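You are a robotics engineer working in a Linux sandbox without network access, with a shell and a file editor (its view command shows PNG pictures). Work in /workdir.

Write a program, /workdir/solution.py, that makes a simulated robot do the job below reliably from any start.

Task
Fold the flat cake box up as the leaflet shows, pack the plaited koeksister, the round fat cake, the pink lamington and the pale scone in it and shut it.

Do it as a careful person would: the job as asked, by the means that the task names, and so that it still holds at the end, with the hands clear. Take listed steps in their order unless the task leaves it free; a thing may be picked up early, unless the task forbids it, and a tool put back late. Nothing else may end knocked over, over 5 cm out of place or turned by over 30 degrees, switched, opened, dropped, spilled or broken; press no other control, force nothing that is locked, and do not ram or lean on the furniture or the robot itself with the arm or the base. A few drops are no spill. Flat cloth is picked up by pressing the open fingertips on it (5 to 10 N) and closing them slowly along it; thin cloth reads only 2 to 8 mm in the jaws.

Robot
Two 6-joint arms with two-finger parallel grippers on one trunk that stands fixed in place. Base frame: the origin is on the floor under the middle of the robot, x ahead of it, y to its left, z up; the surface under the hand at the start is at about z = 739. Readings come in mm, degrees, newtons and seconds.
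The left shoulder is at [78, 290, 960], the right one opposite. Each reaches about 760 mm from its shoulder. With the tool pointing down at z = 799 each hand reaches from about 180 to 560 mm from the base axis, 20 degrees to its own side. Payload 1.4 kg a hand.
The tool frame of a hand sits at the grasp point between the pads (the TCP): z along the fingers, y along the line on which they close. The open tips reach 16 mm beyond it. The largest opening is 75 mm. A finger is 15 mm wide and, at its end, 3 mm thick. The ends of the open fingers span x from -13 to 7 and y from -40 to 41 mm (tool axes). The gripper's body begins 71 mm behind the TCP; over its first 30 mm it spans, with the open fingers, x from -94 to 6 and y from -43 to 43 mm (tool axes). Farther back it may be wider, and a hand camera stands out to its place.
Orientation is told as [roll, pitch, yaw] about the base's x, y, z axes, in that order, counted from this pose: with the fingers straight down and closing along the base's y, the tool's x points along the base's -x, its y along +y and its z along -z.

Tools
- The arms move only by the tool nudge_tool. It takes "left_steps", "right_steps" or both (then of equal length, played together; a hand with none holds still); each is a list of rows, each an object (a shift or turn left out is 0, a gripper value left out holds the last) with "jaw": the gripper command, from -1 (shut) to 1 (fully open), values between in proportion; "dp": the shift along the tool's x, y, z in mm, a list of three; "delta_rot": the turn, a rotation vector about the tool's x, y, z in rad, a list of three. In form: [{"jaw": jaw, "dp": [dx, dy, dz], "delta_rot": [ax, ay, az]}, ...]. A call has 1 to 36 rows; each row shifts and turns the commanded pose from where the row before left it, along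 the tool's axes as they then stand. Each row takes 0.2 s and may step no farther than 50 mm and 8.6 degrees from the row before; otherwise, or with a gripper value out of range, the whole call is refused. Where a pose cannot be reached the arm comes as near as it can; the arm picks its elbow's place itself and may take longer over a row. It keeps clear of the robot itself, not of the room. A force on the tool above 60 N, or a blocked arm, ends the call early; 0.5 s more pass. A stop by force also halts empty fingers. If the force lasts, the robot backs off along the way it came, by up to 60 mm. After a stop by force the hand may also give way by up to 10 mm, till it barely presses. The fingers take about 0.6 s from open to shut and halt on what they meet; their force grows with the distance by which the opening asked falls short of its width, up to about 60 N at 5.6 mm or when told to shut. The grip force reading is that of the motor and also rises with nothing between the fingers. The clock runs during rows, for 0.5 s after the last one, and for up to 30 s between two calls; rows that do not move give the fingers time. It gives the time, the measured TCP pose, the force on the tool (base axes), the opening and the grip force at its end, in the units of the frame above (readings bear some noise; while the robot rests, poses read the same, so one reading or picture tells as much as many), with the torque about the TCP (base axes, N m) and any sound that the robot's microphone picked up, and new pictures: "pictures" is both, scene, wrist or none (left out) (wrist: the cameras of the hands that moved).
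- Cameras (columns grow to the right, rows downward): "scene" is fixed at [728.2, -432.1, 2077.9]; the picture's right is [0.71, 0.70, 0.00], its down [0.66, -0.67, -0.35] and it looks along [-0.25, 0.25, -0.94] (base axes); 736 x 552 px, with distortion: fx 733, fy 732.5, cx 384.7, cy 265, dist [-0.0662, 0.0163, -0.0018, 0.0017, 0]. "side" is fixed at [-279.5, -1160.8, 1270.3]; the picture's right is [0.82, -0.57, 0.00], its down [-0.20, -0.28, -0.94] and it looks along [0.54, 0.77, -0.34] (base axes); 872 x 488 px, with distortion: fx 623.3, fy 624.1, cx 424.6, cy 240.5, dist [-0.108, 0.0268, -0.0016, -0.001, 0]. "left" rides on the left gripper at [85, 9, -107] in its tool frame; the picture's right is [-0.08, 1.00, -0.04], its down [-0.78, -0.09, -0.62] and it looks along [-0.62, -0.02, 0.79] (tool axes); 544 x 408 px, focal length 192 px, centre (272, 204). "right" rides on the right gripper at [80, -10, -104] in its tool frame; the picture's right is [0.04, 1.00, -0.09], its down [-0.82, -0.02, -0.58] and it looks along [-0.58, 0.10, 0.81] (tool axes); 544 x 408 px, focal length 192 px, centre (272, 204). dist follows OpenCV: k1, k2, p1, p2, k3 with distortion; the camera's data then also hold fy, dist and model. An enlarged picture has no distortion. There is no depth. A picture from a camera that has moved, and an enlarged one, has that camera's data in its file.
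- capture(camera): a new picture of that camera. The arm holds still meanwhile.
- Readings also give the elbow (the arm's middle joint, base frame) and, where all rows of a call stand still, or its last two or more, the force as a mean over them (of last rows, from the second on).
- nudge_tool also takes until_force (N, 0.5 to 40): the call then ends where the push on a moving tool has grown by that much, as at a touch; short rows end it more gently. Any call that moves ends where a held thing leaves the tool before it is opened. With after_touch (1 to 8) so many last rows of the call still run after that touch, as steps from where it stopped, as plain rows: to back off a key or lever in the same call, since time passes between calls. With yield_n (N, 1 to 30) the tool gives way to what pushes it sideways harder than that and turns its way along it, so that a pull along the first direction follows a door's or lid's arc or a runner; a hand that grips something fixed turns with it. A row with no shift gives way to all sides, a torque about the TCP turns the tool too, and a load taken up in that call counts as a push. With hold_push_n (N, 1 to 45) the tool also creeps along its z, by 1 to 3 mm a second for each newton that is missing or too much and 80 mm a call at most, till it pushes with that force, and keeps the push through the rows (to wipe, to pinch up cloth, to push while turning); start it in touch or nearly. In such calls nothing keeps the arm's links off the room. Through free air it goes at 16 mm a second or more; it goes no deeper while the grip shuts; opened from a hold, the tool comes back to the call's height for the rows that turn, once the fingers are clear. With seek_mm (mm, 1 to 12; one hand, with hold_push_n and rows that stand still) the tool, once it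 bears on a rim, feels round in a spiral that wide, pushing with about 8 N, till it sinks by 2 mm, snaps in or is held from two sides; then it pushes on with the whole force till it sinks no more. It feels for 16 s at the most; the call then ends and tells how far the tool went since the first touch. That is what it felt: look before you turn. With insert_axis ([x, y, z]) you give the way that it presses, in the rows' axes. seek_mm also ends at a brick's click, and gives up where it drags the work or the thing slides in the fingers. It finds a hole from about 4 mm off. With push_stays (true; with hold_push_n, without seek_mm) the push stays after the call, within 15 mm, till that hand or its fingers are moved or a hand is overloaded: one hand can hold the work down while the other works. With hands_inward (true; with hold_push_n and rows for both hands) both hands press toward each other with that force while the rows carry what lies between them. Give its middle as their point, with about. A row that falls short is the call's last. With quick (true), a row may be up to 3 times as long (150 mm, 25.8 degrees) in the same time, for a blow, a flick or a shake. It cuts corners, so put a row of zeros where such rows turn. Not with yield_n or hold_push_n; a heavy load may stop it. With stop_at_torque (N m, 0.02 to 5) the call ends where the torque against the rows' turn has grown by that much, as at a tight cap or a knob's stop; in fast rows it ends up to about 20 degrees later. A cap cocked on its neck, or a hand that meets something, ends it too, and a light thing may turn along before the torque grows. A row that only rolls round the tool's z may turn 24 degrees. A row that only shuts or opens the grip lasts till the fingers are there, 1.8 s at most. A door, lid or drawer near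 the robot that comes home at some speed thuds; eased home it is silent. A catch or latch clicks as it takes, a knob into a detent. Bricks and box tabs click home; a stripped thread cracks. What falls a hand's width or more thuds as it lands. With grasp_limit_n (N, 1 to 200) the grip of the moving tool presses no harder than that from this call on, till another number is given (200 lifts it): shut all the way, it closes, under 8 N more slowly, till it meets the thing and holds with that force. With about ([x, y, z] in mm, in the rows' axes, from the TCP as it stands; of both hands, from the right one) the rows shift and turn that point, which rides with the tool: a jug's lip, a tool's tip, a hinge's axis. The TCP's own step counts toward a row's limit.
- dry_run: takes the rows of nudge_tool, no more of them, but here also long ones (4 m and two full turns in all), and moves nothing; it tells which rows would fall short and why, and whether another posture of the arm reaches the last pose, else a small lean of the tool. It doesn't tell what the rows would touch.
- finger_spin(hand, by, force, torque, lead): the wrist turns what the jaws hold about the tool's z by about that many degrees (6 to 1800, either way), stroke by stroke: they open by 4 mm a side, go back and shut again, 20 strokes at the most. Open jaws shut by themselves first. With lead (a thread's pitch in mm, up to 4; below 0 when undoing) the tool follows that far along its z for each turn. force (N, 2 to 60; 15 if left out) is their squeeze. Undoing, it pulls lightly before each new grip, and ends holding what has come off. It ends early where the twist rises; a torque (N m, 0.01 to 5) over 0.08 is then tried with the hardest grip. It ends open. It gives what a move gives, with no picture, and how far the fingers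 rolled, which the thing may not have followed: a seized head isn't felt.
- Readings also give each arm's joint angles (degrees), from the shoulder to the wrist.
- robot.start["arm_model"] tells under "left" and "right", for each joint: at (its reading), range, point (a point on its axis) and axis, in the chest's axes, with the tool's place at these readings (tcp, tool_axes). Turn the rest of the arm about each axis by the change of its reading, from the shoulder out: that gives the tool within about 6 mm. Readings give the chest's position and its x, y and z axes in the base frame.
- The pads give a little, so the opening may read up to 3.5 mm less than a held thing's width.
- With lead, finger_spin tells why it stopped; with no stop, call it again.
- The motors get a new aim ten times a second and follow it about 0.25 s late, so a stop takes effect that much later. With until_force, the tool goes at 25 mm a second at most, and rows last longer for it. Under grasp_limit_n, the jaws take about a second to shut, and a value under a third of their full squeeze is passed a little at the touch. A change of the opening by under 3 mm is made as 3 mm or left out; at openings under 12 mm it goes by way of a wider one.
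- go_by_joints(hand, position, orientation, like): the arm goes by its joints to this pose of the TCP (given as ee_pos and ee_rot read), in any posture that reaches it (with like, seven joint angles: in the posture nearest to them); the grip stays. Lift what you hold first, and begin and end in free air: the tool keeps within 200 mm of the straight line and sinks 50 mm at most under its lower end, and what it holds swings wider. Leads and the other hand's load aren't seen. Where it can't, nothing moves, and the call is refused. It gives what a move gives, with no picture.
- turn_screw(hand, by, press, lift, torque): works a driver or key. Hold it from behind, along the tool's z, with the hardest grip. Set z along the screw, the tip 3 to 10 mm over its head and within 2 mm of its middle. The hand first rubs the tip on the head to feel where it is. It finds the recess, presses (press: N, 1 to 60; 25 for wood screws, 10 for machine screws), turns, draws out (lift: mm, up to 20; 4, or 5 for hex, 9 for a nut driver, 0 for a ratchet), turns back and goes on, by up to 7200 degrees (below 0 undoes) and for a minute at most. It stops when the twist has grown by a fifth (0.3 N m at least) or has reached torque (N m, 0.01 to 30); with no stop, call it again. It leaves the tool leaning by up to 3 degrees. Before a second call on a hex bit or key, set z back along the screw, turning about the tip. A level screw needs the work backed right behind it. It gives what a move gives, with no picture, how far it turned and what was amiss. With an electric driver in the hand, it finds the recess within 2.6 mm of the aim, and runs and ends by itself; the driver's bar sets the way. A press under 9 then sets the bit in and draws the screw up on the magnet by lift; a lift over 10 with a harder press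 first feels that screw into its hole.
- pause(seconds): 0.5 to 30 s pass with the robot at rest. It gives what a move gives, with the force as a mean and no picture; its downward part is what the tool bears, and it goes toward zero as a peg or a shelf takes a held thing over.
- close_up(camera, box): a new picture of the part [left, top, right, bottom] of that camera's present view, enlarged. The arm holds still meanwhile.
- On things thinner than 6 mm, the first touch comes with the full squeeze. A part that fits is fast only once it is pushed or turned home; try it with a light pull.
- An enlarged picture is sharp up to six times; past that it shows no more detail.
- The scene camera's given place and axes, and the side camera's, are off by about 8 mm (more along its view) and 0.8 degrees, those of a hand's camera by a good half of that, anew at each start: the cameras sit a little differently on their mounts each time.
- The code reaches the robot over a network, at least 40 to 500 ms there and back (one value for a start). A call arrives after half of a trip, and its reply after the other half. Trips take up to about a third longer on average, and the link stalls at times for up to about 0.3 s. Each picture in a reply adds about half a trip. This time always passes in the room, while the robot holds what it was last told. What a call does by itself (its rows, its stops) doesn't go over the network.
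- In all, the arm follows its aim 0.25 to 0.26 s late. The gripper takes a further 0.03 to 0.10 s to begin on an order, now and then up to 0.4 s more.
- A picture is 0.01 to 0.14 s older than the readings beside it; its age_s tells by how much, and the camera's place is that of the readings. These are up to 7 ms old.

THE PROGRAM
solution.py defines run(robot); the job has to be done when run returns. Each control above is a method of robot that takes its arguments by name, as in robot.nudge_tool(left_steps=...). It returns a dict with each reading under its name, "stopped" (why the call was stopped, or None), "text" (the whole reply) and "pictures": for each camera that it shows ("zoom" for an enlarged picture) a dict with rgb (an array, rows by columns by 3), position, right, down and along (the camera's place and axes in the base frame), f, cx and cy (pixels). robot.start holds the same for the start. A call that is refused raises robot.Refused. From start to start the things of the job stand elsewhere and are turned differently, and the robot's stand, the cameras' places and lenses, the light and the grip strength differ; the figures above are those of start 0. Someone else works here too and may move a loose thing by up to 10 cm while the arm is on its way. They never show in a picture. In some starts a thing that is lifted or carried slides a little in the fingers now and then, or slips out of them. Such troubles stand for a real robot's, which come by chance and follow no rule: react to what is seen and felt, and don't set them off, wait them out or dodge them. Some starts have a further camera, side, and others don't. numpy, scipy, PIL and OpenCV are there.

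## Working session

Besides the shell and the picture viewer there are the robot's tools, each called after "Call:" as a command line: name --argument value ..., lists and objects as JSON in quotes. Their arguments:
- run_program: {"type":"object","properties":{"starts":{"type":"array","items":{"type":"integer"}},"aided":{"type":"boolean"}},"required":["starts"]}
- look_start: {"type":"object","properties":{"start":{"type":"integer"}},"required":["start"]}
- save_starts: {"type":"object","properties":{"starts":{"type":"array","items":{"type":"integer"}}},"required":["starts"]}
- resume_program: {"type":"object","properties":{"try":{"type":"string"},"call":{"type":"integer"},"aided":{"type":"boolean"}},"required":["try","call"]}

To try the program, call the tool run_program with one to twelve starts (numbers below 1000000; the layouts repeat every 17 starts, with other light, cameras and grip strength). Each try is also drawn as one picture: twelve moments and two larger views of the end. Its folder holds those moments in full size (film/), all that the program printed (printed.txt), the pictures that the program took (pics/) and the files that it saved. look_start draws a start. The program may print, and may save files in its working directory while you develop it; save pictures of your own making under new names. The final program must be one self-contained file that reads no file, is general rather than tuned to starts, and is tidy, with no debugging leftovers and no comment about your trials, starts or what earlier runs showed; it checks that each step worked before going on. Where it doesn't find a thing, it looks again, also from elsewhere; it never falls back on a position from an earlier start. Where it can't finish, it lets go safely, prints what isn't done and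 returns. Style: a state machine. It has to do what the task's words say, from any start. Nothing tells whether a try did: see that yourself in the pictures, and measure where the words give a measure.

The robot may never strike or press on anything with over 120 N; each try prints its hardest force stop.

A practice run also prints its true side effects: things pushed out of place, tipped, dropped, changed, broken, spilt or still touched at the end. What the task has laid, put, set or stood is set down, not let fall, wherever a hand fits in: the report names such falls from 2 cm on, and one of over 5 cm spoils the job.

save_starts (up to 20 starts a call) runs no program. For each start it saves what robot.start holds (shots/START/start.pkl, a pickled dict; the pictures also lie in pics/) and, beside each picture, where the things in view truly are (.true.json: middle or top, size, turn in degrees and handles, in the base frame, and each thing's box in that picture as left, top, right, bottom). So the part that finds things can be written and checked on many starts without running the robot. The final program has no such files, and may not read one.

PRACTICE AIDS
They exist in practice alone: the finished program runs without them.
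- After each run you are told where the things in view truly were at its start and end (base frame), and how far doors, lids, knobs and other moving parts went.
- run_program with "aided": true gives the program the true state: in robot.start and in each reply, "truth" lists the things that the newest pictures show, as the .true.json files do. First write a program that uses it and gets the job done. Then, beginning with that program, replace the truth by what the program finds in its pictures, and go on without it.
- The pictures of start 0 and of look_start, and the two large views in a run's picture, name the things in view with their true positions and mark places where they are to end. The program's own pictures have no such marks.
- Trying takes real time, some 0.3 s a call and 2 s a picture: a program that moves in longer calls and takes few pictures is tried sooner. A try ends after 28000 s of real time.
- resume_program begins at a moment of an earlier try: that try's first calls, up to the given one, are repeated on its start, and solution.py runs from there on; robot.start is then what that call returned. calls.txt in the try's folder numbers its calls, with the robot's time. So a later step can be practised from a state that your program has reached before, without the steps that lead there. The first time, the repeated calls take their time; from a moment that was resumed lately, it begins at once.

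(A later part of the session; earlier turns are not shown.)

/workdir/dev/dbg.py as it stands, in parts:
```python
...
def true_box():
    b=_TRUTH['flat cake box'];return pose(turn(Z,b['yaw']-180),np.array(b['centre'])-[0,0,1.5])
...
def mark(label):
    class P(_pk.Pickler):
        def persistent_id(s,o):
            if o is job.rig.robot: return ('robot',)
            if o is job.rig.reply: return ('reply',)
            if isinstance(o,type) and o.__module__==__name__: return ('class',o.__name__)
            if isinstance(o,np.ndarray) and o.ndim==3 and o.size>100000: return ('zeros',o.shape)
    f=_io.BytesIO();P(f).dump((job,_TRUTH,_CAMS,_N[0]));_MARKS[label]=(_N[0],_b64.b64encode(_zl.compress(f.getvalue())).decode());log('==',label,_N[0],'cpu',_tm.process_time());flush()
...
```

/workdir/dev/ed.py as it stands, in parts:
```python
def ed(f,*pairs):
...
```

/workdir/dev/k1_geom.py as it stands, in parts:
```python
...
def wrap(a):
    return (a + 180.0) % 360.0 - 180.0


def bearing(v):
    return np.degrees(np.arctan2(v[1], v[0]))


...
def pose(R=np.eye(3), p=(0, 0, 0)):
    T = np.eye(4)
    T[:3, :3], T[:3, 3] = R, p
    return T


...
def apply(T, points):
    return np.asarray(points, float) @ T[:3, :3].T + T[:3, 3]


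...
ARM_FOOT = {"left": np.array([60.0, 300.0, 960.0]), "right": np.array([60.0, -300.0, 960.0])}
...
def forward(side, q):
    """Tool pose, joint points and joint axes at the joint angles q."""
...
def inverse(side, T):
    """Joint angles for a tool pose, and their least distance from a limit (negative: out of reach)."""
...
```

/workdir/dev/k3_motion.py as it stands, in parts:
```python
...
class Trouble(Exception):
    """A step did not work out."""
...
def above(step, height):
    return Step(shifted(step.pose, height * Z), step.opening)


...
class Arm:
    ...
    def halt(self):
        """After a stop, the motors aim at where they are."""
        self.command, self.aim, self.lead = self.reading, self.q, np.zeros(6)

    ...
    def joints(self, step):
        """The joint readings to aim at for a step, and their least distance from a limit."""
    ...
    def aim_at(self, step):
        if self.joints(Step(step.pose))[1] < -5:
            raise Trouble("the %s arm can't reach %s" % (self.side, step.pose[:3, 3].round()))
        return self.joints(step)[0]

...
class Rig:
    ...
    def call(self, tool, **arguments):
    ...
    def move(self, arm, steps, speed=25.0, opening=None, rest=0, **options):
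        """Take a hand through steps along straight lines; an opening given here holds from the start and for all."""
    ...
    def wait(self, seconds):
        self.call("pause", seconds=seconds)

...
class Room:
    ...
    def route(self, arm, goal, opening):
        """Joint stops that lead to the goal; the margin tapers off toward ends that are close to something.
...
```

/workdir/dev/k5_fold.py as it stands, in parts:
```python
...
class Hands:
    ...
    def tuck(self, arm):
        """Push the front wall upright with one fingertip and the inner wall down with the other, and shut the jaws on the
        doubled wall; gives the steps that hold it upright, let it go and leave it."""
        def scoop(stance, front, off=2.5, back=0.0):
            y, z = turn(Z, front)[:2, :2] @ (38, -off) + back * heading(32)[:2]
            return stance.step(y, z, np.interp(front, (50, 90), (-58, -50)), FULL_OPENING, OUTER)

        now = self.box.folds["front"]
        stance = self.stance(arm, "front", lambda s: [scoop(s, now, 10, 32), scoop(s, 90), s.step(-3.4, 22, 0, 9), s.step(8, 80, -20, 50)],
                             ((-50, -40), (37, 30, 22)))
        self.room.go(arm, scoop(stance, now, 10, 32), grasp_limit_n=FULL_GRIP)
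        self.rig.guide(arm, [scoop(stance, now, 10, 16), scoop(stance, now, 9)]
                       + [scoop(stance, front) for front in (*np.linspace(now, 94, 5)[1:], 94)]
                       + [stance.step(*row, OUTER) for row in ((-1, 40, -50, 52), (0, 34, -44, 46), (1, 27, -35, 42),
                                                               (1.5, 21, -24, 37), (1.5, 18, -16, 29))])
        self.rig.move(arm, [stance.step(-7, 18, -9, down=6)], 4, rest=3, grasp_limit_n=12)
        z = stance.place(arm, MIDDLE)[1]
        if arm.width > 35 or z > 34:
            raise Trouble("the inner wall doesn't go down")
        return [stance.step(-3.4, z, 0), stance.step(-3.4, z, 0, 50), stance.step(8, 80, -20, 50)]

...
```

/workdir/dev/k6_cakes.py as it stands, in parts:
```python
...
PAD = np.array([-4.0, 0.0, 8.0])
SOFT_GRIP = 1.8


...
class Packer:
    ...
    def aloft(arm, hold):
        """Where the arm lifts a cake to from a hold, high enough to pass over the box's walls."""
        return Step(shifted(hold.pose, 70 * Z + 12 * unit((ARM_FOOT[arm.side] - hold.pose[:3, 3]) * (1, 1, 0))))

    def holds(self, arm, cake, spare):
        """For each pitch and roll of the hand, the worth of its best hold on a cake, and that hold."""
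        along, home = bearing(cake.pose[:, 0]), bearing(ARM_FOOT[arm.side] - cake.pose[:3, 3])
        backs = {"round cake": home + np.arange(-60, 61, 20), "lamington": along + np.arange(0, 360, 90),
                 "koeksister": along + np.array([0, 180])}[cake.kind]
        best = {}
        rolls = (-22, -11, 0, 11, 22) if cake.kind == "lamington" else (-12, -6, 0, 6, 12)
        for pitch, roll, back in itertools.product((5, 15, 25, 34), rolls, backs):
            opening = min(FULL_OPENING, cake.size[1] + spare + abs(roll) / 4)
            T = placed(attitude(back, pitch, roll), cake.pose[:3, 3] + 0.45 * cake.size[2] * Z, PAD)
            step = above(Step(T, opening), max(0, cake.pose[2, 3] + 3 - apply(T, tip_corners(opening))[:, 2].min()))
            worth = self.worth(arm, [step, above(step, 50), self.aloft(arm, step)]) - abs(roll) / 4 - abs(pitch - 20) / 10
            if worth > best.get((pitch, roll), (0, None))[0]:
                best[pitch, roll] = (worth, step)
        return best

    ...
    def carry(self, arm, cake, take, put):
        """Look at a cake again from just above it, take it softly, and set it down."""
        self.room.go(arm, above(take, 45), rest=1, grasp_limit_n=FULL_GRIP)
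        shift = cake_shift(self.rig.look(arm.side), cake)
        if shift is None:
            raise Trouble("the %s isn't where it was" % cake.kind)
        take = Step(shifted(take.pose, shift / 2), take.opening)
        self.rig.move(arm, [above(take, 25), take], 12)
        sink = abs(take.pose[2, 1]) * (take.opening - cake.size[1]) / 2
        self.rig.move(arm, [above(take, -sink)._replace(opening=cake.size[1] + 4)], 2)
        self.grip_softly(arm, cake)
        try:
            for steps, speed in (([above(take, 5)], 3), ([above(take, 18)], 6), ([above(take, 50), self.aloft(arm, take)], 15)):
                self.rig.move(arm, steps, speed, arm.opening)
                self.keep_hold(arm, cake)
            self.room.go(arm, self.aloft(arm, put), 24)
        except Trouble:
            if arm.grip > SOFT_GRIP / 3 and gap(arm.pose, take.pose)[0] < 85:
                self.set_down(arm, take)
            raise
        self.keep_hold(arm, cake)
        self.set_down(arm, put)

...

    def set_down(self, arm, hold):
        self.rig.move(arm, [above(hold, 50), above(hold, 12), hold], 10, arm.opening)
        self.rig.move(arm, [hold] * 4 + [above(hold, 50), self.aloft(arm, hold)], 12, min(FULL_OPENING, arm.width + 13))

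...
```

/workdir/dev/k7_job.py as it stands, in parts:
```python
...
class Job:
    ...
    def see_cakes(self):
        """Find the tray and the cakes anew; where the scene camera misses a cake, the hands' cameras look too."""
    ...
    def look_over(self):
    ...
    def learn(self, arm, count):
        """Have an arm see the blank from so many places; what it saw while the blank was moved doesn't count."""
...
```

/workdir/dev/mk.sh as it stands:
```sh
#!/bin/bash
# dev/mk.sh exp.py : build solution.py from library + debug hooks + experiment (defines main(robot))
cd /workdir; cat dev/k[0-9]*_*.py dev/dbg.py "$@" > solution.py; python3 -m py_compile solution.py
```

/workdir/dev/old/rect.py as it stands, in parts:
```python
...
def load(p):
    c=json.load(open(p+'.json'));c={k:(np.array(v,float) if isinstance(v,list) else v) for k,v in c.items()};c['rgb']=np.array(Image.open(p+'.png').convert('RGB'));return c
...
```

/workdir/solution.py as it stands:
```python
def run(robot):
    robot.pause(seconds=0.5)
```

Call:
resume_program --try "070_start7" --call 613

```text
start 7: the program ran to its end; ended at 1429 s after 1 calls; force stops 0; side effects: cake koeksister broken; cake scone broken; cake koeksister is still touched; picture: runs/072_start7/film.png
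truly, at the start (base frame, mm): flat cake box middle [411.0, -175.0, 743.0], turned -171.0 degrees; plaited koeksister middle [565.0, 146.0, 755.0], turned 133.0 degrees; flat cake box inside top [411.0, -177.0, 744.0], turned -171.0 degrees; round fat cake middle [622.0, 191.0, 759.0], turned 60.0 degrees; pink lamington middle [650.0, 273.0, 759.0], turned 62.0 degrees; pale scone middle [704.0, 330.0, 759.0], turned 31.0 degrees; flat cake box right front ear middle [283.0, -87.0, 743.0], turned to -0.0 degrees (shut 90.0, open 0.0); flat cake box front wall middle [394.0, -70.0, 743.0], turned to -0.0 degrees (shut 90.0, open 0.0); flat cake box wall top middle [389.0, -41.0, 743.0], turned to -0.0 degrees (shut 90.0, open 0.0); flat cake box inner wall middle [385.0, -13.0, 743.0], turned to 0.0 degrees (shut 90.0, open 0.0); flat cake box right side middle [300.0, -193.0, 743.0], turned to 0.0 degrees (shut 90.0, open 0.0); flat cake box left front ear middle [504.0, -51.0, 743.0], turned to -0.0 degrees (shut 90.0, open 0.0); flat cake box left side middle [522.0, -157.0, 743.0], turned to 0.0 degrees (shut 90.0, open 0.0); flat cake box right back ear middle [318.0, -299.0, 743.0], turned to 0.0 degrees (shut 90.0, open 0.0); flat cake box back wall middle [428.0, -281.0, 743.0], turned to -0.0 degrees (shut 90.0, open 0.0); flat cake box left back ear middle [539.0, -263.0, 743.0], turned to 0.0 degrees (shut 90.0, open 0.0)
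truly, at the end (base frame, mm): flat cake box middle [402.0, -122.0, 743.0], turned 178.0 degrees; plaited koeksister middle [554.0, 150.0, 817.0], turned 129.0 degrees; flat cake box inside top [402.0, -124.0, 744.0], turned 178.0 degrees; round fat cake middle [438.0, -160.0, 758.0], turned 39.0 degrees; pink lamington middle [457.0, -98.0, 758.0], turned 88.0 degrees; pale scone middle [731.0, 327.0, 759.0], turned 10.0 degrees; enamel cake tray middle [638.0, 242.0, 747.0], turned -41.0 degrees; flat cake box right lid wing middle [317.0, -307.0, 822.0], turned to 100.0 degrees (shut 90.0, open 0.0); flat cake box lid flap middle [393.0, -385.0, 861.0], turned to 55.3 degrees (shut 90.0, open 0.0); flat cake box left front ear middle [462.0, -45.0, 769.0], turned to 89.6 degrees (shut 90.0, open 0.0); flat cake box lid middle [395.0, -316.0, 804.0], turned to -0.2 degrees (shut 90.0, open 0.0); flat cake box wall top middle [404.0, -43.0, 795.0], turned to 80.7 degrees (shut 90.0, open 0.0); flat cake box front wall middle [404.0, -40.0, 769.0], turned to 89.5 degrees (shut 90.0, open 0.0); flat cake box inner wall middle [404.0, -47.0, 770.0], turned to 98.4 degrees (shut 90.0, open 0.0); flat cake box left lid wing middle [475.0, -312.0, 822.0], turned to 97.2 degrees (shut 90.0, open 0.0); flat cake box right back ear middle [341.0, -197.0, 769.0], turned to 91.5 degrees (shut 90.0, open 0.0)
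truly, parts that move: flat cake box right front ear turns from 90 (shut) to 0 (open) degrees: -0 at the start, -74 to 157.3 on the way, 89.6 at the end; flat cake box front wall turns from 90 (shut) to 0 (open) degrees: -0 at the start, -0.9 to 90.6 on the way, 89.5 at the end; flat cake box wall top turns from 90 (shut) to 0 (open) degrees: -0 at the start, -0.5 to 82.2 on the way, 80.7 at the end; flat cake box inner wall turns from 90 (shut) to 0 (open) degrees: 0 at the start, 0 to 133 on the way, 98.4 at the end; flat cake box right side turns from 90 (shut) to 0 (open) degrees: 0 at the start, 0 to 159.7 on the way, 88.9 at the end; flat cake box left front ear turns from 90 (shut) to 0 (open) degrees: -0 at the start, -71.2 to 157.7 on the way, 89.6 at the end; flat cake box left side turns from 90 (shut) to 0 (open) degrees: 0 at the start, 0 to 159.2 on the way, 89.1 at the end; flat cake box right back ear turns from 90 (shut) to 0 (open) degrees: 0 at the start, -74 to 157.4 on the way, 91.5 at the end
```

```bash
cd /workdir && ls runs/056_start9 | head -20; grep -il broken runs/05[5-9]*/* 2>/dev/null | head; python3 - <<'E'
import pickle
R=pickle.load(open('runs/056_start9/rec.pkl','rb'))
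print([(r['n'],r['kw']['grasp_limit_n'],round(r['arms']['left']['width'],1)) for r in R if 'grasp_limit_n' in r['kw']][:40])
E
sed -n '/^class Room/,$p' dev/k3_motion.py
```

```text
calls.txt
film
film.png
log.txt
marks.pkl
pics
printed.txt
rec.pkl
solution.py
[(339, 200, 75.0), (341, 40, 75.0), (343, 200, 75.0), (344, 200, 75.0), (348, 200, 75.0), (350, 200, 75.0), (360, 12, 45.8), (361, 12, 37.4), (362, 12, 26.9), (363, 12, 17.1), (365, 30, 8.5), (368, 200, 8.4), (370, 5, 12.7), (381, 200, 50.4), (382, 200, 50.4), (383, 200, 75.0), (387, 200, 75.0), (389, 10, 75.0), (393, 200, 75.0), (394, 200, 75.0), (398, 200, 75.0), (400, 10, 75.0), (403, 200, 75.0), (404, 200, 75.0), (408, 200, 75.0), (410, 10, 75.0), (413, 200, 75.0), (414, 200, 75.0), (418, 200, 75.0), (420, 15, 75.0), (421, 15, 75.0), (422, 15, 75.0), (425, 200, 75.0), (429, 200, 75.0), (431, 10, 75.0), (435, 200, 75.0), (436, 200, 75.0), (440, 200, 75.0), (442, 10, 75.0), (445, 200, 75.0)]
class Room:
    """What the arms must keep clear of, and the ways round it."""

    MARGIN = 22.0

    def __init__(self, rig, box):
        self.rig, self.box = rig, box
        self.fixtures = {}
        self.random = np.random.default_rng(0)

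    def blocks(self, without=()):
        return [block for name, block in {**self.fixtures, **self.box.blocks()}.items() if name not in without]

    def gauge(self, arm, opening, without=()):
        """A function that tells how far the arm, at given joints, is from everything but the named panels."""
        other = self.rig.other(arm)
        neighbour = other.balls(other.q, other.width)
        neighbour = neighbour[(neighbour[:, 3] > 6) | (np.arange(len(neighbour)) % 4 == 0)]
        blocks = self.blocks(without)

        def clearance(q):
            balls = arm.balls(q, opening)
            return min(block_gap(balls, blocks), (balls[:, 2] - balls[:, 3]).min() - self.box.pose[2, 3],
                       ball_gap(balls, neighbour) - 10, arm.body_gap(balls) - 5)
        return clearance

    def detours(self, arm, start, goal):
        """Lists of joint stops between start and goal, the plainest first."""
        def raised(q, height):
            return inverse(arm.side, shifted(forward(arm.side, q)[0], height * Z))[0]

        yield []
        for height in (35, 70, 120, 190):
            yield [raised((start + goal) / 2, height)]
            yield [raised(start, height)]
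            yield [raised(goal, height)]
            yield [raised(start, height), raised(goal, height)]
        for _ in range(120):
            ends = [raised(q, self.random.uniform(0, 200)) for q in (start, goal)]
            yield [q + self.random.normal(0, (15, 15, 15, 25, 25, 20)) for q in ends]

    def route(self, arm, goal, opening):
        """Joint stops that lead to the goal; the margin tapers off toward ends that are close to something.

        Early on the way, the jaws may still be as they are now."""
        def clearance(q, early):
            return min(gauge(q) for gauge in gauges[:1 + early])

        gauges = [self.gauge(arm, opening)] + [self.gauge(arm, arm.width)] * bool(abs(arm.width - opening) > 8)
        ends = np.array([clearance(arm.aim, True), clearance(goal, False)])
        best = (-np.inf, None)
        for vias in self.detours(arm, arm.aim, goal):
            stops = np.array([arm.aim, *(np.clip(q, JOINT_LOW + 2, JOINT_HIGH - 2) for q in vias), goal])
            lengths = np.cumsum([0, *np.linalg.norm(np.diff(stops, axis=0) * (6, 4, 5, 3, 3, 2), axis=1)])
            worst = np.inf
            for s in self.random.permutation(np.arange(8, lengths[-1], 16)):
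                need = min(self.MARGIN, *(ends - 3 + 0.15 * np.maximum(np.array([s, lengths[-1] - s]) - 40, 0)))
                worst = min(worst, clearance(np.array([np.interp(s, lengths, joint) for joint in stops.T]), s < 180) - need)
                if worst <= best[0]:
                    break
            if worst > best[0]:
                best = (worst, stops[1:])
            if worst >= 0:
                break
        if best[0] < -10:
            raise Trouble("the %s arm finds no free way" % arm.side)
        return best[1]

    def go(self, arm, step, speed=42.0, **options):
        """Take a hand through free air to a step, slowing down at the end."""
        opening = arm.opening if step.opening is None else step.opening
        *stops, goal = self.route(arm, arm.aim_at(step), opening)
        back = [arm.aim, *stops][-1] - goal
        stops += [goal + back * min(0.5, degrees / (np.abs(back).max() + 1e-9)) for degrees in (3, 1, 0)]
        arm.opening = opening
        self.rig.play(arm, [np.r_[q, opening] for q in stops], speed, **options)
        if not arm.sure:
            arm.halt()
            self.rig.settle(arm)
            self.rig.move(arm, [step])

    def let_go(self, arm):
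        """Stop pushing, open the jaws as far as the fixtures allow, and draw the hand back from whatever it is at."""
        if self.gauge(arm, arm.width)(arm.q) < 12:
            here = Step(arm.pose)
            way = [here] * 4 + [withdrawn(here, 35), above(withdrawn(here, 35), 35)]
            roomy = block_gap(arm.balls(arm.q, FULL_OPENING), list(self.fixtures.values())) > 5
            self.rig.move(arm, [step for step in way if arm.joints(step)[1] > -5], 15,
                          FULL_OPENING if roomy else min(FULL_OPENING, arm.width + 15))

    def ease(self, arm, steps, without=()):
        """How comfortably the arm can take these steps; below 0 it can't. The fingers may touch anything."""
        plans = [arm.joints(step) for step in steps]
        ease = min(margin for _, margin in plans)
        if ease < 0:
            return ease - 100
        other = self.rig.other(arm)
        neighbour = other.balls(other.q, other.width)
        blocks = self.blocks(without)
        raised = [block for block in blocks if block.pose[2, 3] > self.box.pose[2, 3] + 2 * CARD]
        for step, (aim, _) in zip(steps, plans):
            balls, asked = (arm.balls(q, step.opening or 0) for q in (arm.joints(Step(step.pose))[0], aim))
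            fingers, body = np.split(balls, [2 * len(FINGER_BALLS)])
            ease = min(ease, max(0.5, 8 + block_gap(fingers, raised)))
            ease = min(ease, arm.body_gap(balls) - 6, arm.body_gap(asked) - 6, ball_gap(balls, neighbour) - 12,
                       ball_gap(asked[-LINK_BALLS:], neighbour[-LINK_BALLS:]) - 35,
                       2 * block_gap(body, blocks) - 4, 2 * ((body[:, 2] - body[:, 3]).min() - self.box.pose[2, 3]) - 10)
        return ease

    def lookout(self, arm, points):
        """A step to wait at, where the arm hides few of the points from the scene camera and its own camera shows many."""
        camera, eye = self.rig.cameras[arm.side], self.rig.cameras["scene"].pose[:3, 3]
        choices = []
        for towards, out, z, swing, pitch in itertools.product(LOOKOUT_BEARINGS[arm.side], (170, 240), (935, 1010),
                                                               (-70, -35, 0, 35, 70), (5, 30)):
            T = placed(attitude(towards + 180 + swing, pitch), ARM_FOOT[arm.side] * (1, 1, 0) + out * heading(towards) + z * Z)
            step = Step(arm.foot @ T, FULL_OPENING)
            q, margin = arm.joints(step)
            if margin > 5:
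                balls, lens = arm.balls(q, FULL_OPENING), step.pose @ arm.mount
                seen = camera.shows(camera.project(points, lens), 12) & ~hidden(lens[:3, 3], balls + (0, 0, 0, 2), points)
                choices.append((seen.mean() - 4 * hidden(eye, balls + (0, 0, 0, 15), points).mean()
                                - np.linalg.norm(lens[:3, 3] - points.mean(0)) / 1000 - np.abs(q - arm.aim).max() / 500, step))
        for _, step in sorted(choices, key=lambda choice: -choice[0]):
            if self.gauge(arm, FULL_OPENING)(arm.joints(step)[0]) > 30:
                return step
        raise Trouble("the %s arm has no room to stand aside" % arm.side)
```

```bash
cd /workdir
cat > dev/b1.py <<'E'
OUT=[]
def trial(arm,cake,take):
    rig=job.rig;s=''
    for L in (1,1,2,2,2,3,3,2,1):
        rig.move(arm,[],opening=cake.size[1]+9,rest=4)
        rows=[arm.row(arm.aim,0) for _ in range(12)];r=rig.call('nudge_tool',left_steps=rows,grasp_limit_n=L)
        s+=f" L{L}:{arm.width:.1f}/{arm.grip:.1f}"+('!' if r['stopped'] else '')
        if r['stopped']: arm.halt()
        rig.wait(1);s+=f",{arm.width:.1f}/{arm.grip:.1f}"
    return s
def main(robot):
    global job
    job=Job(robot);job.look_over();job.W=job.box.pose@inv(true_box());job.learn(job.left,8);arm=job.left;rig=job.rig;P=job.packer
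    cakes=job.see_cakes();mark('ready')
    for k,cake in enumerate(cakes):
        block=job.room.fixtures.pop(k);H=P.holds(arm,cake,20)
        if H:
            take=max(H.values(),key=lambda h:h[0])[1]
            job.room.go(arm,above(take,45),rest=1,grasp_limit_n=FULL_GRIP);rig.move(arm,[above(take,25),take],12)
            t=min((t for n,t in _TRUTH.items() if 'box' not in n and 'tray' not in n and 'centre' in t),key=lambda t:np.linalg.norm(apply(job.W,t['centre'])-take.pose[:3,3]))
            dy=wrap(2*(t['yaw']-bearing(arm.pose[:,1])))/2
            OUT.append(f"{t['name']} {t['size']} dy{dy:.0f}"+trial(arm,cake,take))
            rig.move(arm,[take]*4+[above(take,60)],12,take.opening)
        job.room.fixtures[k]=block
    print('\n'.join(OUT))
E
dev/mk.sh dev/b1.py
```

```text
(no output)
```

Call:
run_program --starts '[3,7,9]' --aided true

```text
start 3: the program ran to its end; ended at 251 s after 116 calls; force stops 0; side effects: none; picture: runs/073_start3/film.png
truly, at the start (base frame, mm): flat cake box middle [473.0, -204.0, 741.0], turned 153.0 degrees; plaited koeksister middle [720.0, 63.0, 753.0], turned -69.0 degrees; flat cake box inside top [473.0, -206.0, 742.0], turned 153.0 degrees; round fat cake middle [653.0, 80.0, 757.0], turned 106.0 degrees; pink lamington middle [593.0, 143.0, 758.0], turned -46.0 degrees; pale scone middle [519.0, 159.0, 756.0], turned -23.0 degrees; flat cake box right back ear middle [325.0, -249.0, 741.0], turned to 0.0 degrees (shut 90.0, open 0.0); flat cake box right side middle [373.0, -154.0, 741.0], turned to 0.0 degrees (shut 90.0, open 0.0); flat cake box back wall middle [425.0, -300.0, 741.0], turned to -0.0 degrees (shut 90.0, open 0.0); flat cake box right lid wing middle [287.0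, -348.0, 741.0], turned to 0.0 degrees (shut 90.0, open 0.0); flat cake box lid middle [379.0, -391.0, 741.0], turned to 0.0 degrees (shut 90.0, open 0.0); flat cake box right front ear middle [422.0, -58.0, 741.0], turned to -0.0 degrees (shut 90.0, open 0.0); flat cake box front wall middle [522.0, -108.0, 741.0], turned to -0.0 degrees (shut 90.0, open 0.0); flat cake box left back ear middle [525.0, -350.0, 741.0], turned to 0.0 degrees (shut 90.0, open 0.0); flat cake box left side middle [574.0, -255.0, 741.0], turned to -0.0 degrees (shut 90.0, open 0.0); flat cake box wall top middle [534.0, -83.0, 741.0], turned to -0.0 degrees (shut 90.0, open 0.0)
truly, at the end (base frame, mm): flat cake box middle [473.0, -204.0, 741.0], turned 153.0 degrees; plaited koeksister middle [720.0, 63.0, 753.0], turned -69.0 degrees; flat cake box inside top [473.0, -206.0, 742.0], turned 153.0 degrees; round fat cake middle [650.0, 79.0, 757.0], turned 104.0 degrees; pink lamington middle [593.0, 141.0, 758.0], turned -45.0 degrees; pale scone middle [517.0, 159.0, 756.0], turned -14.0 degrees; enamel cake tray middle [614.0, 120.0, 745.0], turned 58.0 degrees; flat cake box inner wall middle [547.0, -57.0, 741.0], turned to -0.0 degrees (shut 90.0, open 0.0); flat cake box wall top middle [534.0, -83.0, 741.0], turned to -0.0 degrees (shut 90.0, open 0.0); flat cake box right back ear middle [325.0, -249.0, 741.0], turned to 0.0 degrees (shut 90.0, open 0.0); flat cake box right side middle [373.0, -154.0, 741.0], turned to 0.0 degrees (shut 90.0, open 0.0); flat cake box front wall middle [522.0, -108.0, 741.0], turned to -0.0 degrees (shut 90.0, open 0.0); flat cake box right lid wing middle [287.0, -348.0, 741.0], turned to 0.0 degrees (shut 90.0, open 0.0); flat cake box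 left front ear middle [622.0, -159.0, 741.0], turned to -0.0 degrees (shut 90.0, open 0.0); flat cake box back wall middle [425.0, -300.0, 741.0], turned to -0.0 degrees (shut 90.0, open 0.0); flat cake box right front ear middle [422.0, -58.0, 741.0], turned to -0.0 degrees (shut 90.0, open 0.0)
truly, parts that move: flat cake box right back ear turns from 90 (shut) to 0 (open) degrees: 0 at the start, 0 to 0 on the way, 0 at the end; flat cake box right side turns from 90 (shut) to 0 (open) degrees: 0 at the start, 0 to 0 on the way, 0 at the end; flat cake box back wall turns from 90 (shut) to 0 (open) degrees: -0 at the start, -0 to -0 on the way, -0 at the end; flat cake box right lid wing turns from 90 (shut) to 0 (open) degrees: 0 at the start, 0 to 0 on the way, 0 at the end; flat cake box lid turns from 90 (shut) to 0 (open) degrees: 0 at the start, 0 to 0 on the way, 0 at the end; flat cake box right front ear turns from 90 (shut) to 0 (open) degrees: -0 at the start, -0 to -0 on the way, -0 at the end; flat cake box front wall turns from 90 (shut) to 0 (open) degrees: -0 at the start, -0 to -0 on the way, -0 at the end; flat cake box left back ear turns from 90 (shut) to 0 (open) degrees: 0 at the start, 0 to 0 on the way, 0 at the end
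pale scone [48.0, 48.0, 26.0] dy-56 L1:44.2/1.4,44.2/1.4 L1:45.5/0.9,45.5/1.4 L2:44.0/2.1,44.0/1.9 L2:40.7/4.1,40.7/4.4 L2:38.5/6.4,38.5/6.2 L3:42.0/2.0,42.0/2.5 L3:40.7/3.0,40.7/3.3 L2:41.6/2.7,41.6/2.5 L1:40.7/3.6,40.7/2.9
pink lamington [45.0, 39.0, 28.0] dy89 L1:37.2/1.7,37.2/1.7 L1:33.2/4.0,33.2/4.4 L2:35.9/1.8,35.9/2.0 L2:34.5/3.3,34.5/3.4 L2:36.1/1.7,36.1/2.3 L3:33.9/3.5,33.9/3.8 L3:35.4/2.0,35.4/2.0 L2:35.9/2.1,35.9/1.3 L1:38.1/0.7,38.1/0.6
round fat cake [57.0, 57.0, 27.0] dy36 L1:52.4/1.1,52.4/1.0 L1:52.8/1.3,52.8/1.4 L2:49.5/2.5,49.5/2.8 L2:49.5/4.2,49.5/3.2 L2:50.2/2.6,50.2/2.6 L3:49.9/2.5,49.9/2.0 L3:50.4/2.3,50.4/1.9 L2:49.9/2.3,49.9/2.7 L1:53.9/1.2,53.9/0.7

start 7: the program ran to its end; ended at 341 s after 148 calls; force stops 0; side effects: none; picture: runs/073_start7/film.png
truly, at the start (base frame, mm): flat cake box middle [411.0, -175.0, 743.0], turned -171.0 degrees; plaited koeksister middle [565.0, 146.0, 755.0], turned 133.0 degrees; flat cake box inside top [411.0, -177.0, 744.0], turned -171.0 degrees; round fat cake middle [622.0, 191.0, 759.0], turned 60.0 degrees; pink lamington middle [650.0, 273.0, 759.0], turned 62.0 degrees; pale scone middle [704.0, 330.0, 759.0], turned 31.0 degrees; flat cake box right front ear middle [283.0, -87.0, 743.0], turned to -0.0 degrees (shut 90.0, open 0.0); flat cake box front wall middle [394.0, -70.0, 743.0], turned to -0.0 degrees (shut 90.0, open 0.0); flat cake box wall top middle [389.0, -41.0, 743.0], turned to -0.0 degrees (shut 90.0, open 0.0); flat cake box inner wall middle [385.0, -13.0, 743.0], turned to 0.0 degrees (shut 90.0, open 0.0); flat cake box right side middle [300.0, -193.0, 743.0], turned to 0.0 degrees (shut 90.0, open 0.0); flat cake box left front ear middle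 [504.0, -51.0, 743.0], turned to -0.0 degrees (shut 90.0, open 0.0); flat cake box left side middle [522.0, -157.0, 743.0], turned to 0.0 degrees (shut 90.0, open 0.0); flat cake box right back ear middle [318.0, -299.0, 743.0], turned to 0.0 degrees (shut 90.0, open 0.0); flat cake box back wall middle [428.0, -281.0, 743.0], turned to -0.0 degrees (shut 90.0, open 0.0); flat cake box left back ear middle [539.0, -263.0, 743.0], turned to 0.0 degrees (shut 90.0, open 0.0)
truly, at the end (base frame, mm): flat cake box middle [411.0, -175.0, 743.0], turned -171.0 degrees; plaited koeksister middle [567.0, 143.0, 755.0], turned 134.0 degrees; flat cake box inside top [411.0, -177.0, 744.0], turned -171.0 degrees; round fat cake middle [619.0, 189.0, 759.0], turned 58.0 degrees; pink lamington middle [653.0, 268.0, 759.0], turned 64.0 degrees; pale scone middle [709.0, 331.0, 759.0], turned 26.0 degrees; enamel cake tray middle [631.0, 239.0, 747.0], turned -40.0 degrees; flat cake box right side middle [300.0, -193.0, 743.0], turned to 0.0 degrees (shut 90.0, open 0.0); flat cake box right back ear middle [318.0, -299.0, 743.0], turned to 0.0 degrees (shut 90.0, open 0.0); flat cake box right front ear middle [283.0, -87.0, 743.0], turned to -0.0 degrees (shut 90.0, open 0.0); flat cake box back wall middle [428.0, -281.0, 743.0], turned to -0.0 degrees (shut 90.0, open 0.0); flat cake box front wall middle [394.0, -70.0, 743.0], turned to -0.0 degrees (shut 90.0, open 0.0); flat cake box wall top middle [389.0, -41.0, 743.0], turned to -0.0 degrees (shut 90.0, open 0.0); flat cake box right lid wing middle [345.0, -402.0, 743.0], turned to 0.0 degrees (shut 90.0, open 0.0); flat cake box inner wall middle [385.0, -13.0, 743.0], turned to 0.0 degrees (shut 90.0, open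 0.0); flat cake box left front ear middle [504.0, -51.0, 743.0], turned to -0.0 degrees (shut 90.0, open 0.0)
truly, parts that move: flat cake box right front ear turns from 90 (shut) to 0 (open) degrees: -0 at the start, -0 to -0 on the way, -0 at the end; flat cake box front wall turns from 90 (shut) to 0 (open) degrees: -0 at the start, -0 to -0 on the way, -0 at the end; flat cake box wall top turns from 90 (shut) to 0 (open) degrees: -0 at the start, -0 to -0 on the way, -0 at the end; flat cake box inner wall turns from 90 (shut) to 0 (open) degrees: 0 at the start, 0 to 0 on the way, 0 at the end; flat cake box right side turns from 90 (shut) to 0 (open) degrees: 0 at the start, 0 to 0 on the way, 0 at the end; flat cake box left front ear turns from 90 (shut) to 0 (open) degrees: -0 at the start, -0 to -0 on the way, -0 at the end; flat cake box left side turns from 90 (shut) to 0 (open) degrees: 0 at the start, 0 to 0 on the way, 0 at the end; flat cake box right back ear turns from 90 (shut) to 0 (open) degrees: 0 at the start, 0 to 0 on the way, 0 at the end
pale scone [51.0, 51.0, 27.0] dy-43 L1:47.3/1.4,47.3/1.7 L1:48.5/0.8,48.5/0.4 L2:46.8/1.5,46.8/0.8 L2:44.4/2.9,44.4/3.7 L2:43.2/4.0,43.3/3.7 L3:42.2/3.7,42.2/4.1 L3:42.6/3.4,42.6/4.6 L2:41.4/4.3,41.4/4.7 L1:48.6/0.5,48.6/0.9
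plaited koeksister [89.0, 31.0, 19.0] dy88 L1:29.9/1.9,29.7/1.1 L1:30.2/2.0,30.2/1.9 L2:30.7/1.8,30.7/2.0 L2:29.1/2.4,29.1/2.3 L2:27.7/2.6,27.7/2.3 L3:27.4/2.3,27.4/2.6 L3:28.1/2.4,28.1/2.1 L2:27.7/2.6,27.7/2.6 L1:29.9/1.0,29.9/1.3
round fat cake [53.0, 53.0, 27.0] dy20 L1:46.1/2.7,46.1/2.3 L1:45.1/2.9,45.1/2.4 L2:47.5/1.8,47.5/1.2 L2:47.1/2.1,47.1/1.8 L2:47.5/1.6,47.5/1.5 L3:43.7/3.6,43.7/3.4 L3:43.8/4.1,43.8/4.0 L2:47.2/1.9,47.2/1.9 L1:47.6/1.5,47.6/1.3
pink lamington [46.0, 40.0, 27.0] dy-3 L1:43.7/0.7,43.7/0.6 L1:43.9/0.9,43.9/0.5 L2:39.7/2.8,39.7/2.6 L2:43.3/2.7,38.2/5.2 L2:41.8/1.7,41.8/1.7 L3:40.7/2.7,40.7/2.6 L3:39.7/3.2,39.7/3.1 L2:39.6/2.9,39.6/3.7 L1:42.0/1.2,42.0/1.7

start 9: the program ran to its end; ended at 327 s after 148 calls; force stops 0; side effects: none; picture: runs/073_start9/film.png
truly, at the start (base frame, mm): flat cake box middle [323.0, -163.0, 738.0], turned 175.0 degrees; plaited koeksister middle [558.0, 93.0, 752.0], turned 124.0 degrees; flat cake box inside top [323.0, -165.0, 740.0], turned 175.0 degrees; round fat cake middle [331.0, 75.0, 754.0], turned -180.0 degrees; pink lamington middle [393.0, 84.0, 755.0], turned 104.0 degrees; pale scone middle [469.0, 88.0, 754.0], turned 149.0 degrees; flat cake box left side middle [434.0, -174.0, 738.0], turned to 0.0 degrees (shut 90.0, open 0.0); flat cake box front wall middle [333.0, -56.0, 738.0], turned to -0.0 degrees (shut 90.0, open 0.0); flat cake box back wall middle [313.0, -270.0, 738.0], turned to -0.0 degrees (shut 90.0, open 0.0); flat cake box left front ear middle [444.0, -67.0, 738.0], turned to -0.0 degrees (shut 90.0, open 0.0); flat cake box left back ear middle [424.0, -280.0, 738.0], turned to 0.0 degrees (shut 90.0, open 0.0); flat cake box wall top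 middle [336.0, -28.0, 738.0], turned to -0.0 degrees (shut 90.0, open 0.0); flat cake box right side middle [211.0, -153.0, 738.0], turned to 0.0 degrees (shut 90.0, open 0.0); flat cake box inner wall middle [338.0, 1.0, 738.0], turned to -0.0 degrees (shut 90.0, open 0.0); flat cake box right front ear middle [221.0, -46.0, 738.0], turned to -0.0 degrees (shut 90.0, open 0.0); flat cake box right back ear middle [201.0, -259.0, 738.0], turned to 0.0 degrees (shut 90.0, open 0.0)
truly, at the end (base frame, mm): flat cake box middle [323.0, -163.0, 738.0], turned 175.0 degrees; plaited koeksister middle [557.0, 91.0, 752.0], turned 125.0 degrees; flat cake box inside top [323.0, -165.0, 740.0], turned 175.0 degrees; round fat cake middle [332.0, 78.0, 754.0], turned -179.0 degrees; pink lamington middle [394.0, 81.0, 755.0], turned 105.0 degrees; pale scone middle [467.0, 88.0, 754.0], turned 148.0 degrees; enamel cake tray middle [449.0, 89.0, 743.0], turned 86.0 degrees; flat cake box inner wall middle [338.0, 1.0, 738.0], turned to -0.0 degrees (shut 90.0, open 0.0); flat cake box wall top middle [336.0, -28.0, 738.0], turned to -0.0 degrees (shut 90.0, open 0.0); flat cake box front wall middle [333.0, -56.0, 738.0], turned to -0.0 degrees (shut 90.0, open 0.0); flat cake box left front ear middle [444.0, -67.0, 738.0], turned to -0.0 degrees (shut 90.0, open 0.0); flat cake box right front ear middle [221.0, -46.0, 738.0], turned to -0.0 degrees (shut 90.0, open 0.0); flat cake box left side middle [434.0, -174.0, 738.0], turned to 0.0 degrees (shut 90.0, open 0.0); flat cake box back wall middle [313.0, -270.0, 738.0], turned to -0.0 degrees (shut 90.0, open 0.0); flat cake box lid middle [303.0, -371.0, 738.0], turned to 0.0 degrees (shut 90.0, open 0.0); flat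 cake box right side middle [211.0, -153.0, 738.0], turned to 0.0 degrees (shut 90.0, open 0.0)
truly, parts that move: flat cake box left side turns from 90 (shut) to 0 (open) degrees: 0 at the start, 0 to 0 on the way, 0 at the end; flat cake box front wall turns from 90 (shut) to 0 (open) degrees: -0 at the start, -0 to -0 on the way, -0 at the end; flat cake box back wall turns from 90 (shut) to 0 (open) degrees: -0 at the start, -0 to -0 on the way, -0 at the end; flat cake box left front ear turns from 90 (shut) to 0 (open) degrees: -0 at the start, -0 to -0 on the way, -0 at the end; flat cake box left back ear turns from 90 (shut) to 0 (open) degrees: 0 at the start, 0 to 0 on the way, 0 at the end; flat cake box wall top turns from 90 (shut) to 0 (open) degrees: -0 at the start, -0 to -0 on the way, -0 at the end; flat cake box right side turns from 90 (shut) to 0 (open) degrees: 0 at the start, 0 to 0 on the way, 0 at the end; flat cake box inner wall turns from 90 (shut) to 0 (open) degrees: -0 at the start, -0 to -0 on the way, -0 at the end
round fat cake [49.0, 49.0, 27.0] dy-68 L1:45.3/1.7,45.3/1.4 L1:42.9/2.3,42.9/2.9 L2:43.5/2.5,43.5/2.4 L2:41.2/4.8,41.2/3.8 L2:41.2/4.4,41.2/4.3 L3:43.8/2.6,43.8/1.9 L3:43.5/2.4,43.5/2.7 L2:43.9/1.9,43.9/2.1 L1:44.4/1.9,44.3/1.7
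plaited koeksister [89.0, 31.0, 22.0] dy89 L1:30.5/0.3,30.5/0.1 L1:29.7/1.0,29.7/1.1 L2:26.7/4.6,26.7/4.4 L2:30.2/2.9,30.2/3.0 L2:27.2/3.6,27.2/4.3 L3:27.9/2.9,28.1/2.6 L3:27.8/2.9,27.8/2.3 L2:26.8/4.6,26.8/4.3 L1:30.0/0.9,30.0/0.7
pale scone [53.0, 53.0, 26.0] dy-31 L1:46.3/3.6,46.3/3.6 L1:46.8/3.1,46.8/2.6 L2:47.3/2.4,47.3/2.2 L2:47.9/2.0,47.9/2.2 L2:47.4/2.5,47.4/2.7 L3:47.9/2.3,47.9/1.8 L3:47.4/2.3,47.4/2.1 L2:47.1/2.9,47.1/2.8 L1:46.2/3.0,46.2/3.1
pink lamington [46.0, 40.0, 27.0] dy-1 L1:44.7/3.1,44.5/2.1 L1:43.9/1.1,43.9/1.5 L2:40.8/2.8,40.8/2.8 L2:40.0/3.6,40.0/4.2 L2:40.1/3.7,40.1/4.0 L3:41.8/2.5,41.8/2.7 L3:41.5/2.7,41.5/2.0 L2:39.9/3.7,39.9/3.6 L1:44.1/1.6,44.1/0.9
```

```bash
cd /workdir && sed -n '/^def inverse/,/^def /p' dev/k1_geom.py | head -32; grep -n "JOINT_LOW\b.*=\|JOINT_HIGH\b.*=\|^ARM_FOOT" dev/k1_geom.py; cat > /tmp/m.py <<'E'
exec(open('/workdir/dev/off.py').read())
import glob
for d in sorted(glob.glob('/workdir/runs/070_start*')):
    R=pickle.load(open(f'{d}/rec.pkl','rb'));s=''
    for i,r in enumerate(R):
        if r['tool']=='capture' and r['kw']['camera']!='scene' and r['n']>400:
            h=r['kw']['camera'];a=R[i+2]['arms'][h];T=forward(h,a['aim'])[0]
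            s+=f" {h[0]}{np.linalg.norm((T[:3,3]-ARM_FOOT[h])[:2]):.0f}/p{-np.degrees(np.arcsin(T[2,0])):.0f}/m{inverse(h,T)[1]:.0f}/e{a['aim'][2]:.0f}"
    print(d[-7:],s)
E
python3 /tmp/m.py
```

```text
def inverse(side, T):
    """Joint angles for a tool pose, and their least distance from a limit (negative: out of reach)."""
    x, z = T[:3, 0], T[:3, 2]
    wrist = T[:3, 3] - HAND * z - HAND_OFFSET * x - ARM_FOOT[side]
    q0 = bearing(wrist)
    out = heading(q0)
    lean = np.degrees(np.arctan2(z @ out, z[2])) % 360
    along, swing = sind(lean) * out + cosd(lean) * Z, cosd(lean) * out - sind(lean) * Z
    q4 = np.degrees(np.arctan2(cross(along, z) @ swing, along @ z))
    q5 = np.degrees(np.arctan2(cross(swing, x) @ z, swing @ x))
    pitch = wrist - WRIST * along - SHOULDER_OUT * out
    span, fore = np.linalg.norm(pitch), np.hypot(FOREARM, FOREARM_RISE)
    bend = np.arccos(np.clip((span ** 2 - UPPER_ARM ** 2 - fore ** 2) / (2 * UPPER_ARM * fore), -1, 1))
    q1 = np.degrees(np.arctan2(pitch @ out, pitch[2]) - np.arctan2(fore * np.sin(bend), UPPER_ARM + fore * np.cos(bend)))
    q2 = np.degrees(bend + np.arctan2(FOREARM_RISE, FOREARM))
    q = np.array([q0, q1, q2, wrap(lean - q1 - q2), q4, q5])
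    return q, min((q - JOINT_LOW).min(), (JOINT_HIGH - q).min()) - max(0.0, span - UPPER_ARM - fore)


def weight_torques(side, q):
102:ARM_FOOT = {"left": np.array([60.0, 300.0, 960.0]), "right": np.array([60.0, -300.0, 960.0])}
104:JOINT_LOW = np.array([-145.0, -88.0, 20.0, -88.0, -88.0, -118.0])
105:JOINT_HIGH = np.array([145.0, 118.0, 175.0, 88.0, 88.0, 118.0])
_start1  l617/p29/m18/e38 l595/p33/m19/e39 l598/p31/m19/e39 r601/p33/m22/e42
start10 
start11  l403/p35/m50/e125 l545/p26/m32/e52 l483/p26/m42/e92 l402/p17/m58/e100
start13  l346/p34/m49/e126 l403/p26/m57/e107 l281/p26/m32/e143 l495/p15/m33/e62
_start2  l569/p36/m26/e46 l442/p27/m60/e96 l513/p27/m57/e77 r638/p37/m11/e31 l583/p13/m15/e35
_start3  l476/p36/m55/e87 l623/p33/m19/e39 l622/p34/m18/e38 l549/p26/m36/e56 l626/p35/m14/e34
_start4  l543/p31/m47/e67 l380/p22/m56/e108 l462/p13/m61/e89 l335/p14/m55/e120
_start5  l475/p34/m56/e103 l373/p34/m52/e118 l405/p25/m56/e119 l333/p24/m45/e130
_start6 
_start7  l641/p35/m18/e38 l573/p34/m23/e43 l588/p27/m19/e39 l526/p17/m35/e55 l600/p28/m11/e31 l601/p36/m34/e54 l550/p27/m46/e66
_start8  l612/p33/m28/e48 l474/p33/m66/e98 l531/p34/m67/e87 l612/p32/m21/e41
_start9  l345/p35/m33/e142 l460/p34/m52/e92 l394/p25/m61/e114 l536/p15/m24/e44
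```

```bash
cd /workdir && cat dev/ed.py && python3 - <<'E'
exec(open('/workdir/dev/ed.py').read())
ed('k6',
'SOFT_GRIP = 1.8\n','SOFT_GRIP = 3.0\n',
'''            worth = self.worth(arm, [step, above(step, 50), self.aloft(arm, step)]) - abs(roll) / 4 - abs(pitch - 20) / 10
            if worth > best.get((pitch, roll), (0, None))[0]:
''','''            stretch = max(0, 56 - arm.joints(step)[0][2])
            worth = (self.worth(arm, [step, above(step, 50), self.aloft(arm, step)])
                     - abs(roll) / 4 - abs(pitch - 20) / 10 - stretch / 3)
            if stretch < 14 and worth > best.get((pitch, roll), (0, None))[0]:
''',
('        sink = abs(take.pose[2, 1])','    def set_down'),
'''        sink = abs(take.pose[2, 1]) * (take.opening - cake.size[1] - 6) / 2
        self.rig.move(arm, [above(take, -sink)._replace(opening=cake.size[1] + 11)], 2)
        self.grip_softly(arm, cake)
        try:
            self.rig.move(arm, [above(take, 4), above(take, 12), above(take, 50), self.aloft(arm, take)], 10, 0)
            self.check_hold(arm, cake)
            self.room.go(arm, self.aloft(arm, put), 24)
        except Trouble:
            if arm.width > cake.size[1] / 2 and gap(arm.pose, take.pose)[0] < 85:
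                self.set_down(arm, take)
            raise
        self.check_hold(arm, cake)
        self.set_down(arm, put)

    @staticmethod
    def check_hold(arm, cake):
        if arm.width < cake.size[1] / 2:
            raise Trouble("the %s isn't in the fingers" % cake.kind)

    def grip_softly(self, arm, cake):
        """Shut the jaws on a cake with a force that doesn't dent it; where they barely hold it, shut them anew."""
        self.rig.move(arm, [], opening=0, rest=11, grasp_limit_n=SOFT_GRIP)
        if arm.grip < SOFT_GRIP / 3:
            self.rig.move(arm, [], opening=arm.width + 8, rest=3)
            self.rig.move(arm, [], opening=0, rest=14)
        self.check_hold(arm, cake)

''',
'''        self.rig.move(arm, [above(hold, 50), above(hold, 12), hold], 10, arm.opening)''',
'''        self.rig.move(arm, [above(hold, 50), above(hold, 12), hold], 10, 0)''')
ed('k3','self.route(arm, arm.aim_at(step), opening)','self.route(arm, arm.aim_at(step), opening or arm.width)')
ed('k5','''                                                               (1.5, 21, -24, 37), (1.5, 18, -16, 29))])''',
'''                                                               (1.5, 21, -24, 37), (1.5, 18, -16, 29))], 44)''')
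E
sed -n '/    def carry/,/    def shift_tray/p' dev/k6_cakes.py; grep -n "room.go(" dev/k*.py | cut -c1-150
```

```text
def ed(f,*pairs):
    import glob
    p=glob.glob(f'/workdir/dev/{f}*.py')[0];s=open(p).read()
    for a,b in zip(pairs[::2],pairs[1::2]):
        if isinstance(a,tuple): i=s.index(a[0]);a=s[i:s.index(a[1],i+1) if a[1] else len(s)]
        assert s.count(a)==1,(s.count(a),a)
        s=s.replace(a,b)
    open(p,'w').write(s)
    def carry(self, arm, cake, take, put):
        """Look at a cake again from just above it, take it softly, and set it down."""
        self.room.go(arm, above(take, 45), rest=1, grasp_limit_n=FULL_GRIP)
        shift = cake_shift(self.rig.look(arm.side), cake)
        if shift is None:
            raise Trouble("the %s isn't where it was" % cake.kind)
        take = Step(shifted(take.pose, shift / 2), take.opening)
        self.rig.move(arm, [above(take, 25), take], 12)
        sink = abs(take.pose[2, 1]) * (take.opening - cake.size[1] - 6) / 2
        self.rig.move(arm, [above(take, -sink)._replace(opening=cake.size[1] + 11)], 2)
        self.grip_softly(arm, cake)
        try:
            self.rig.move(arm, [above(take, 4), above(take, 12), above(take, 50), self.aloft(arm, take)], 10, 0)
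            self.check_hold(arm, cake)
            self.room.go(arm, self.aloft(arm, put), 24)
        except Trouble:
            if arm.width > cake.size[1] / 2 and gap(arm.pose, take.pose)[0] < 85:
                self.set_down(arm, take)
            raise
        self.check_hold(arm, cake)
        self.set_down(arm, put)

    @staticmethod
    def check_hold(arm, cake):
        if arm.width < cake.size[1] / 2:
            raise Trouble("the %s isn't in the fingers" % cake.kind)

    def grip_softly(self, arm, cake):
        """Shut the jaws on a cake with a force that doesn't dent it; where they barely hold it, shut them anew."""
        self.rig.move(arm, [], opening=0, rest=11, grasp_limit_n=SOFT_GRIP)
        if arm.grip < SOFT_GRIP / 3:
            self.rig.move(arm, [], opening=arm.width + 8, rest=3)
            self.rig.move(arm, [], opening=0, rest=14)
        self.check_hold(arm, cake)

    def set_down(self, arm, hold):
        self.rig.move(arm, [above(hold, 50), above(hold, 12), hold], 10, 0)
        self.rig.move(arm, [hold] * 4 + [above(hold, 50), self.aloft(arm, hold)], 12, min(FULL_OPENING, arm.width + 13))

    def shift_tray(self, arm, to):
dev/k4_scene.py:170:        room.go(arm, step, rest=1)
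dev/k5_fold.py:95:        self.room.go(arm, way[0], grasp_limit_n=FULL_GRIP)
dev/k5_fold.py:125:        self.room.go(arm, astride(stance)[0], grasp_limit_n=FULL_GRIP)
dev/k5_fold.py:159:        self.room.go(arm, above(hand(stance, FULL_OPENING, first), height + 14), grasp_limit_n=FULL_GRIP)
dev/k5_fold.py:185:        self.room.go(arm, above(hand(now, yaw=first), 34), grasp_limit_n=FULL_GRIP)
dev/k5_fold.py:206:        self.room.go(arm, scoop(stance, now, 10, 32), grasp_limit_n=FULL_GRIP)
dev/k5_fold.py:247:        self.room.go(arm, way[0], grasp_limit_n=FULL_GRIP)
dev/k5_fold.py:265:        self.room.go(arm, way[0], grasp_limit_n=FULL_GRIP)
dev/k5_fold.py:309:        self.room.go(arm, steps(stance)[0], grasp_limit_n=FULL_GRIP)
dev/k5_fold.py:327:        self.room.go(arm, withdrawn(push(stance, *now, 105, off=22), 45), grasp_limit_n=FULL_GRIP)
dev/k5_fold.py:349:        self.room.go(arm, withdrawn(self.lid_fork(stance, now), 50), grasp_limit_n=FULL_GRIP)
dev/k5_fold.py:360:        self.room.go(arm, fork(stance, y + 20, z + 24), grasp_limit_n=FULL_GRIP)
dev/k5_fold.py:377:        self.room.go(arm, way[0], grasp_limit_n=FULL_GRIP)
dev/k6_cakes.py:131:        self.room.go(arm, above(take, 45), rest=1, grasp_limit_n=FULL_GRIP)
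dev/k6_cakes.py:143:            self.room.go(arm, self.aloft(arm, put), 24)
dev/k6_cakes.py:183:        self.room.go(arm, above(way[0], 45), grasp_limit_n=FULL_GRIP)
dev/k7_job.py:73:                self.room.go(arm, step, grasp_limit_n=FULL_GRIP)
```

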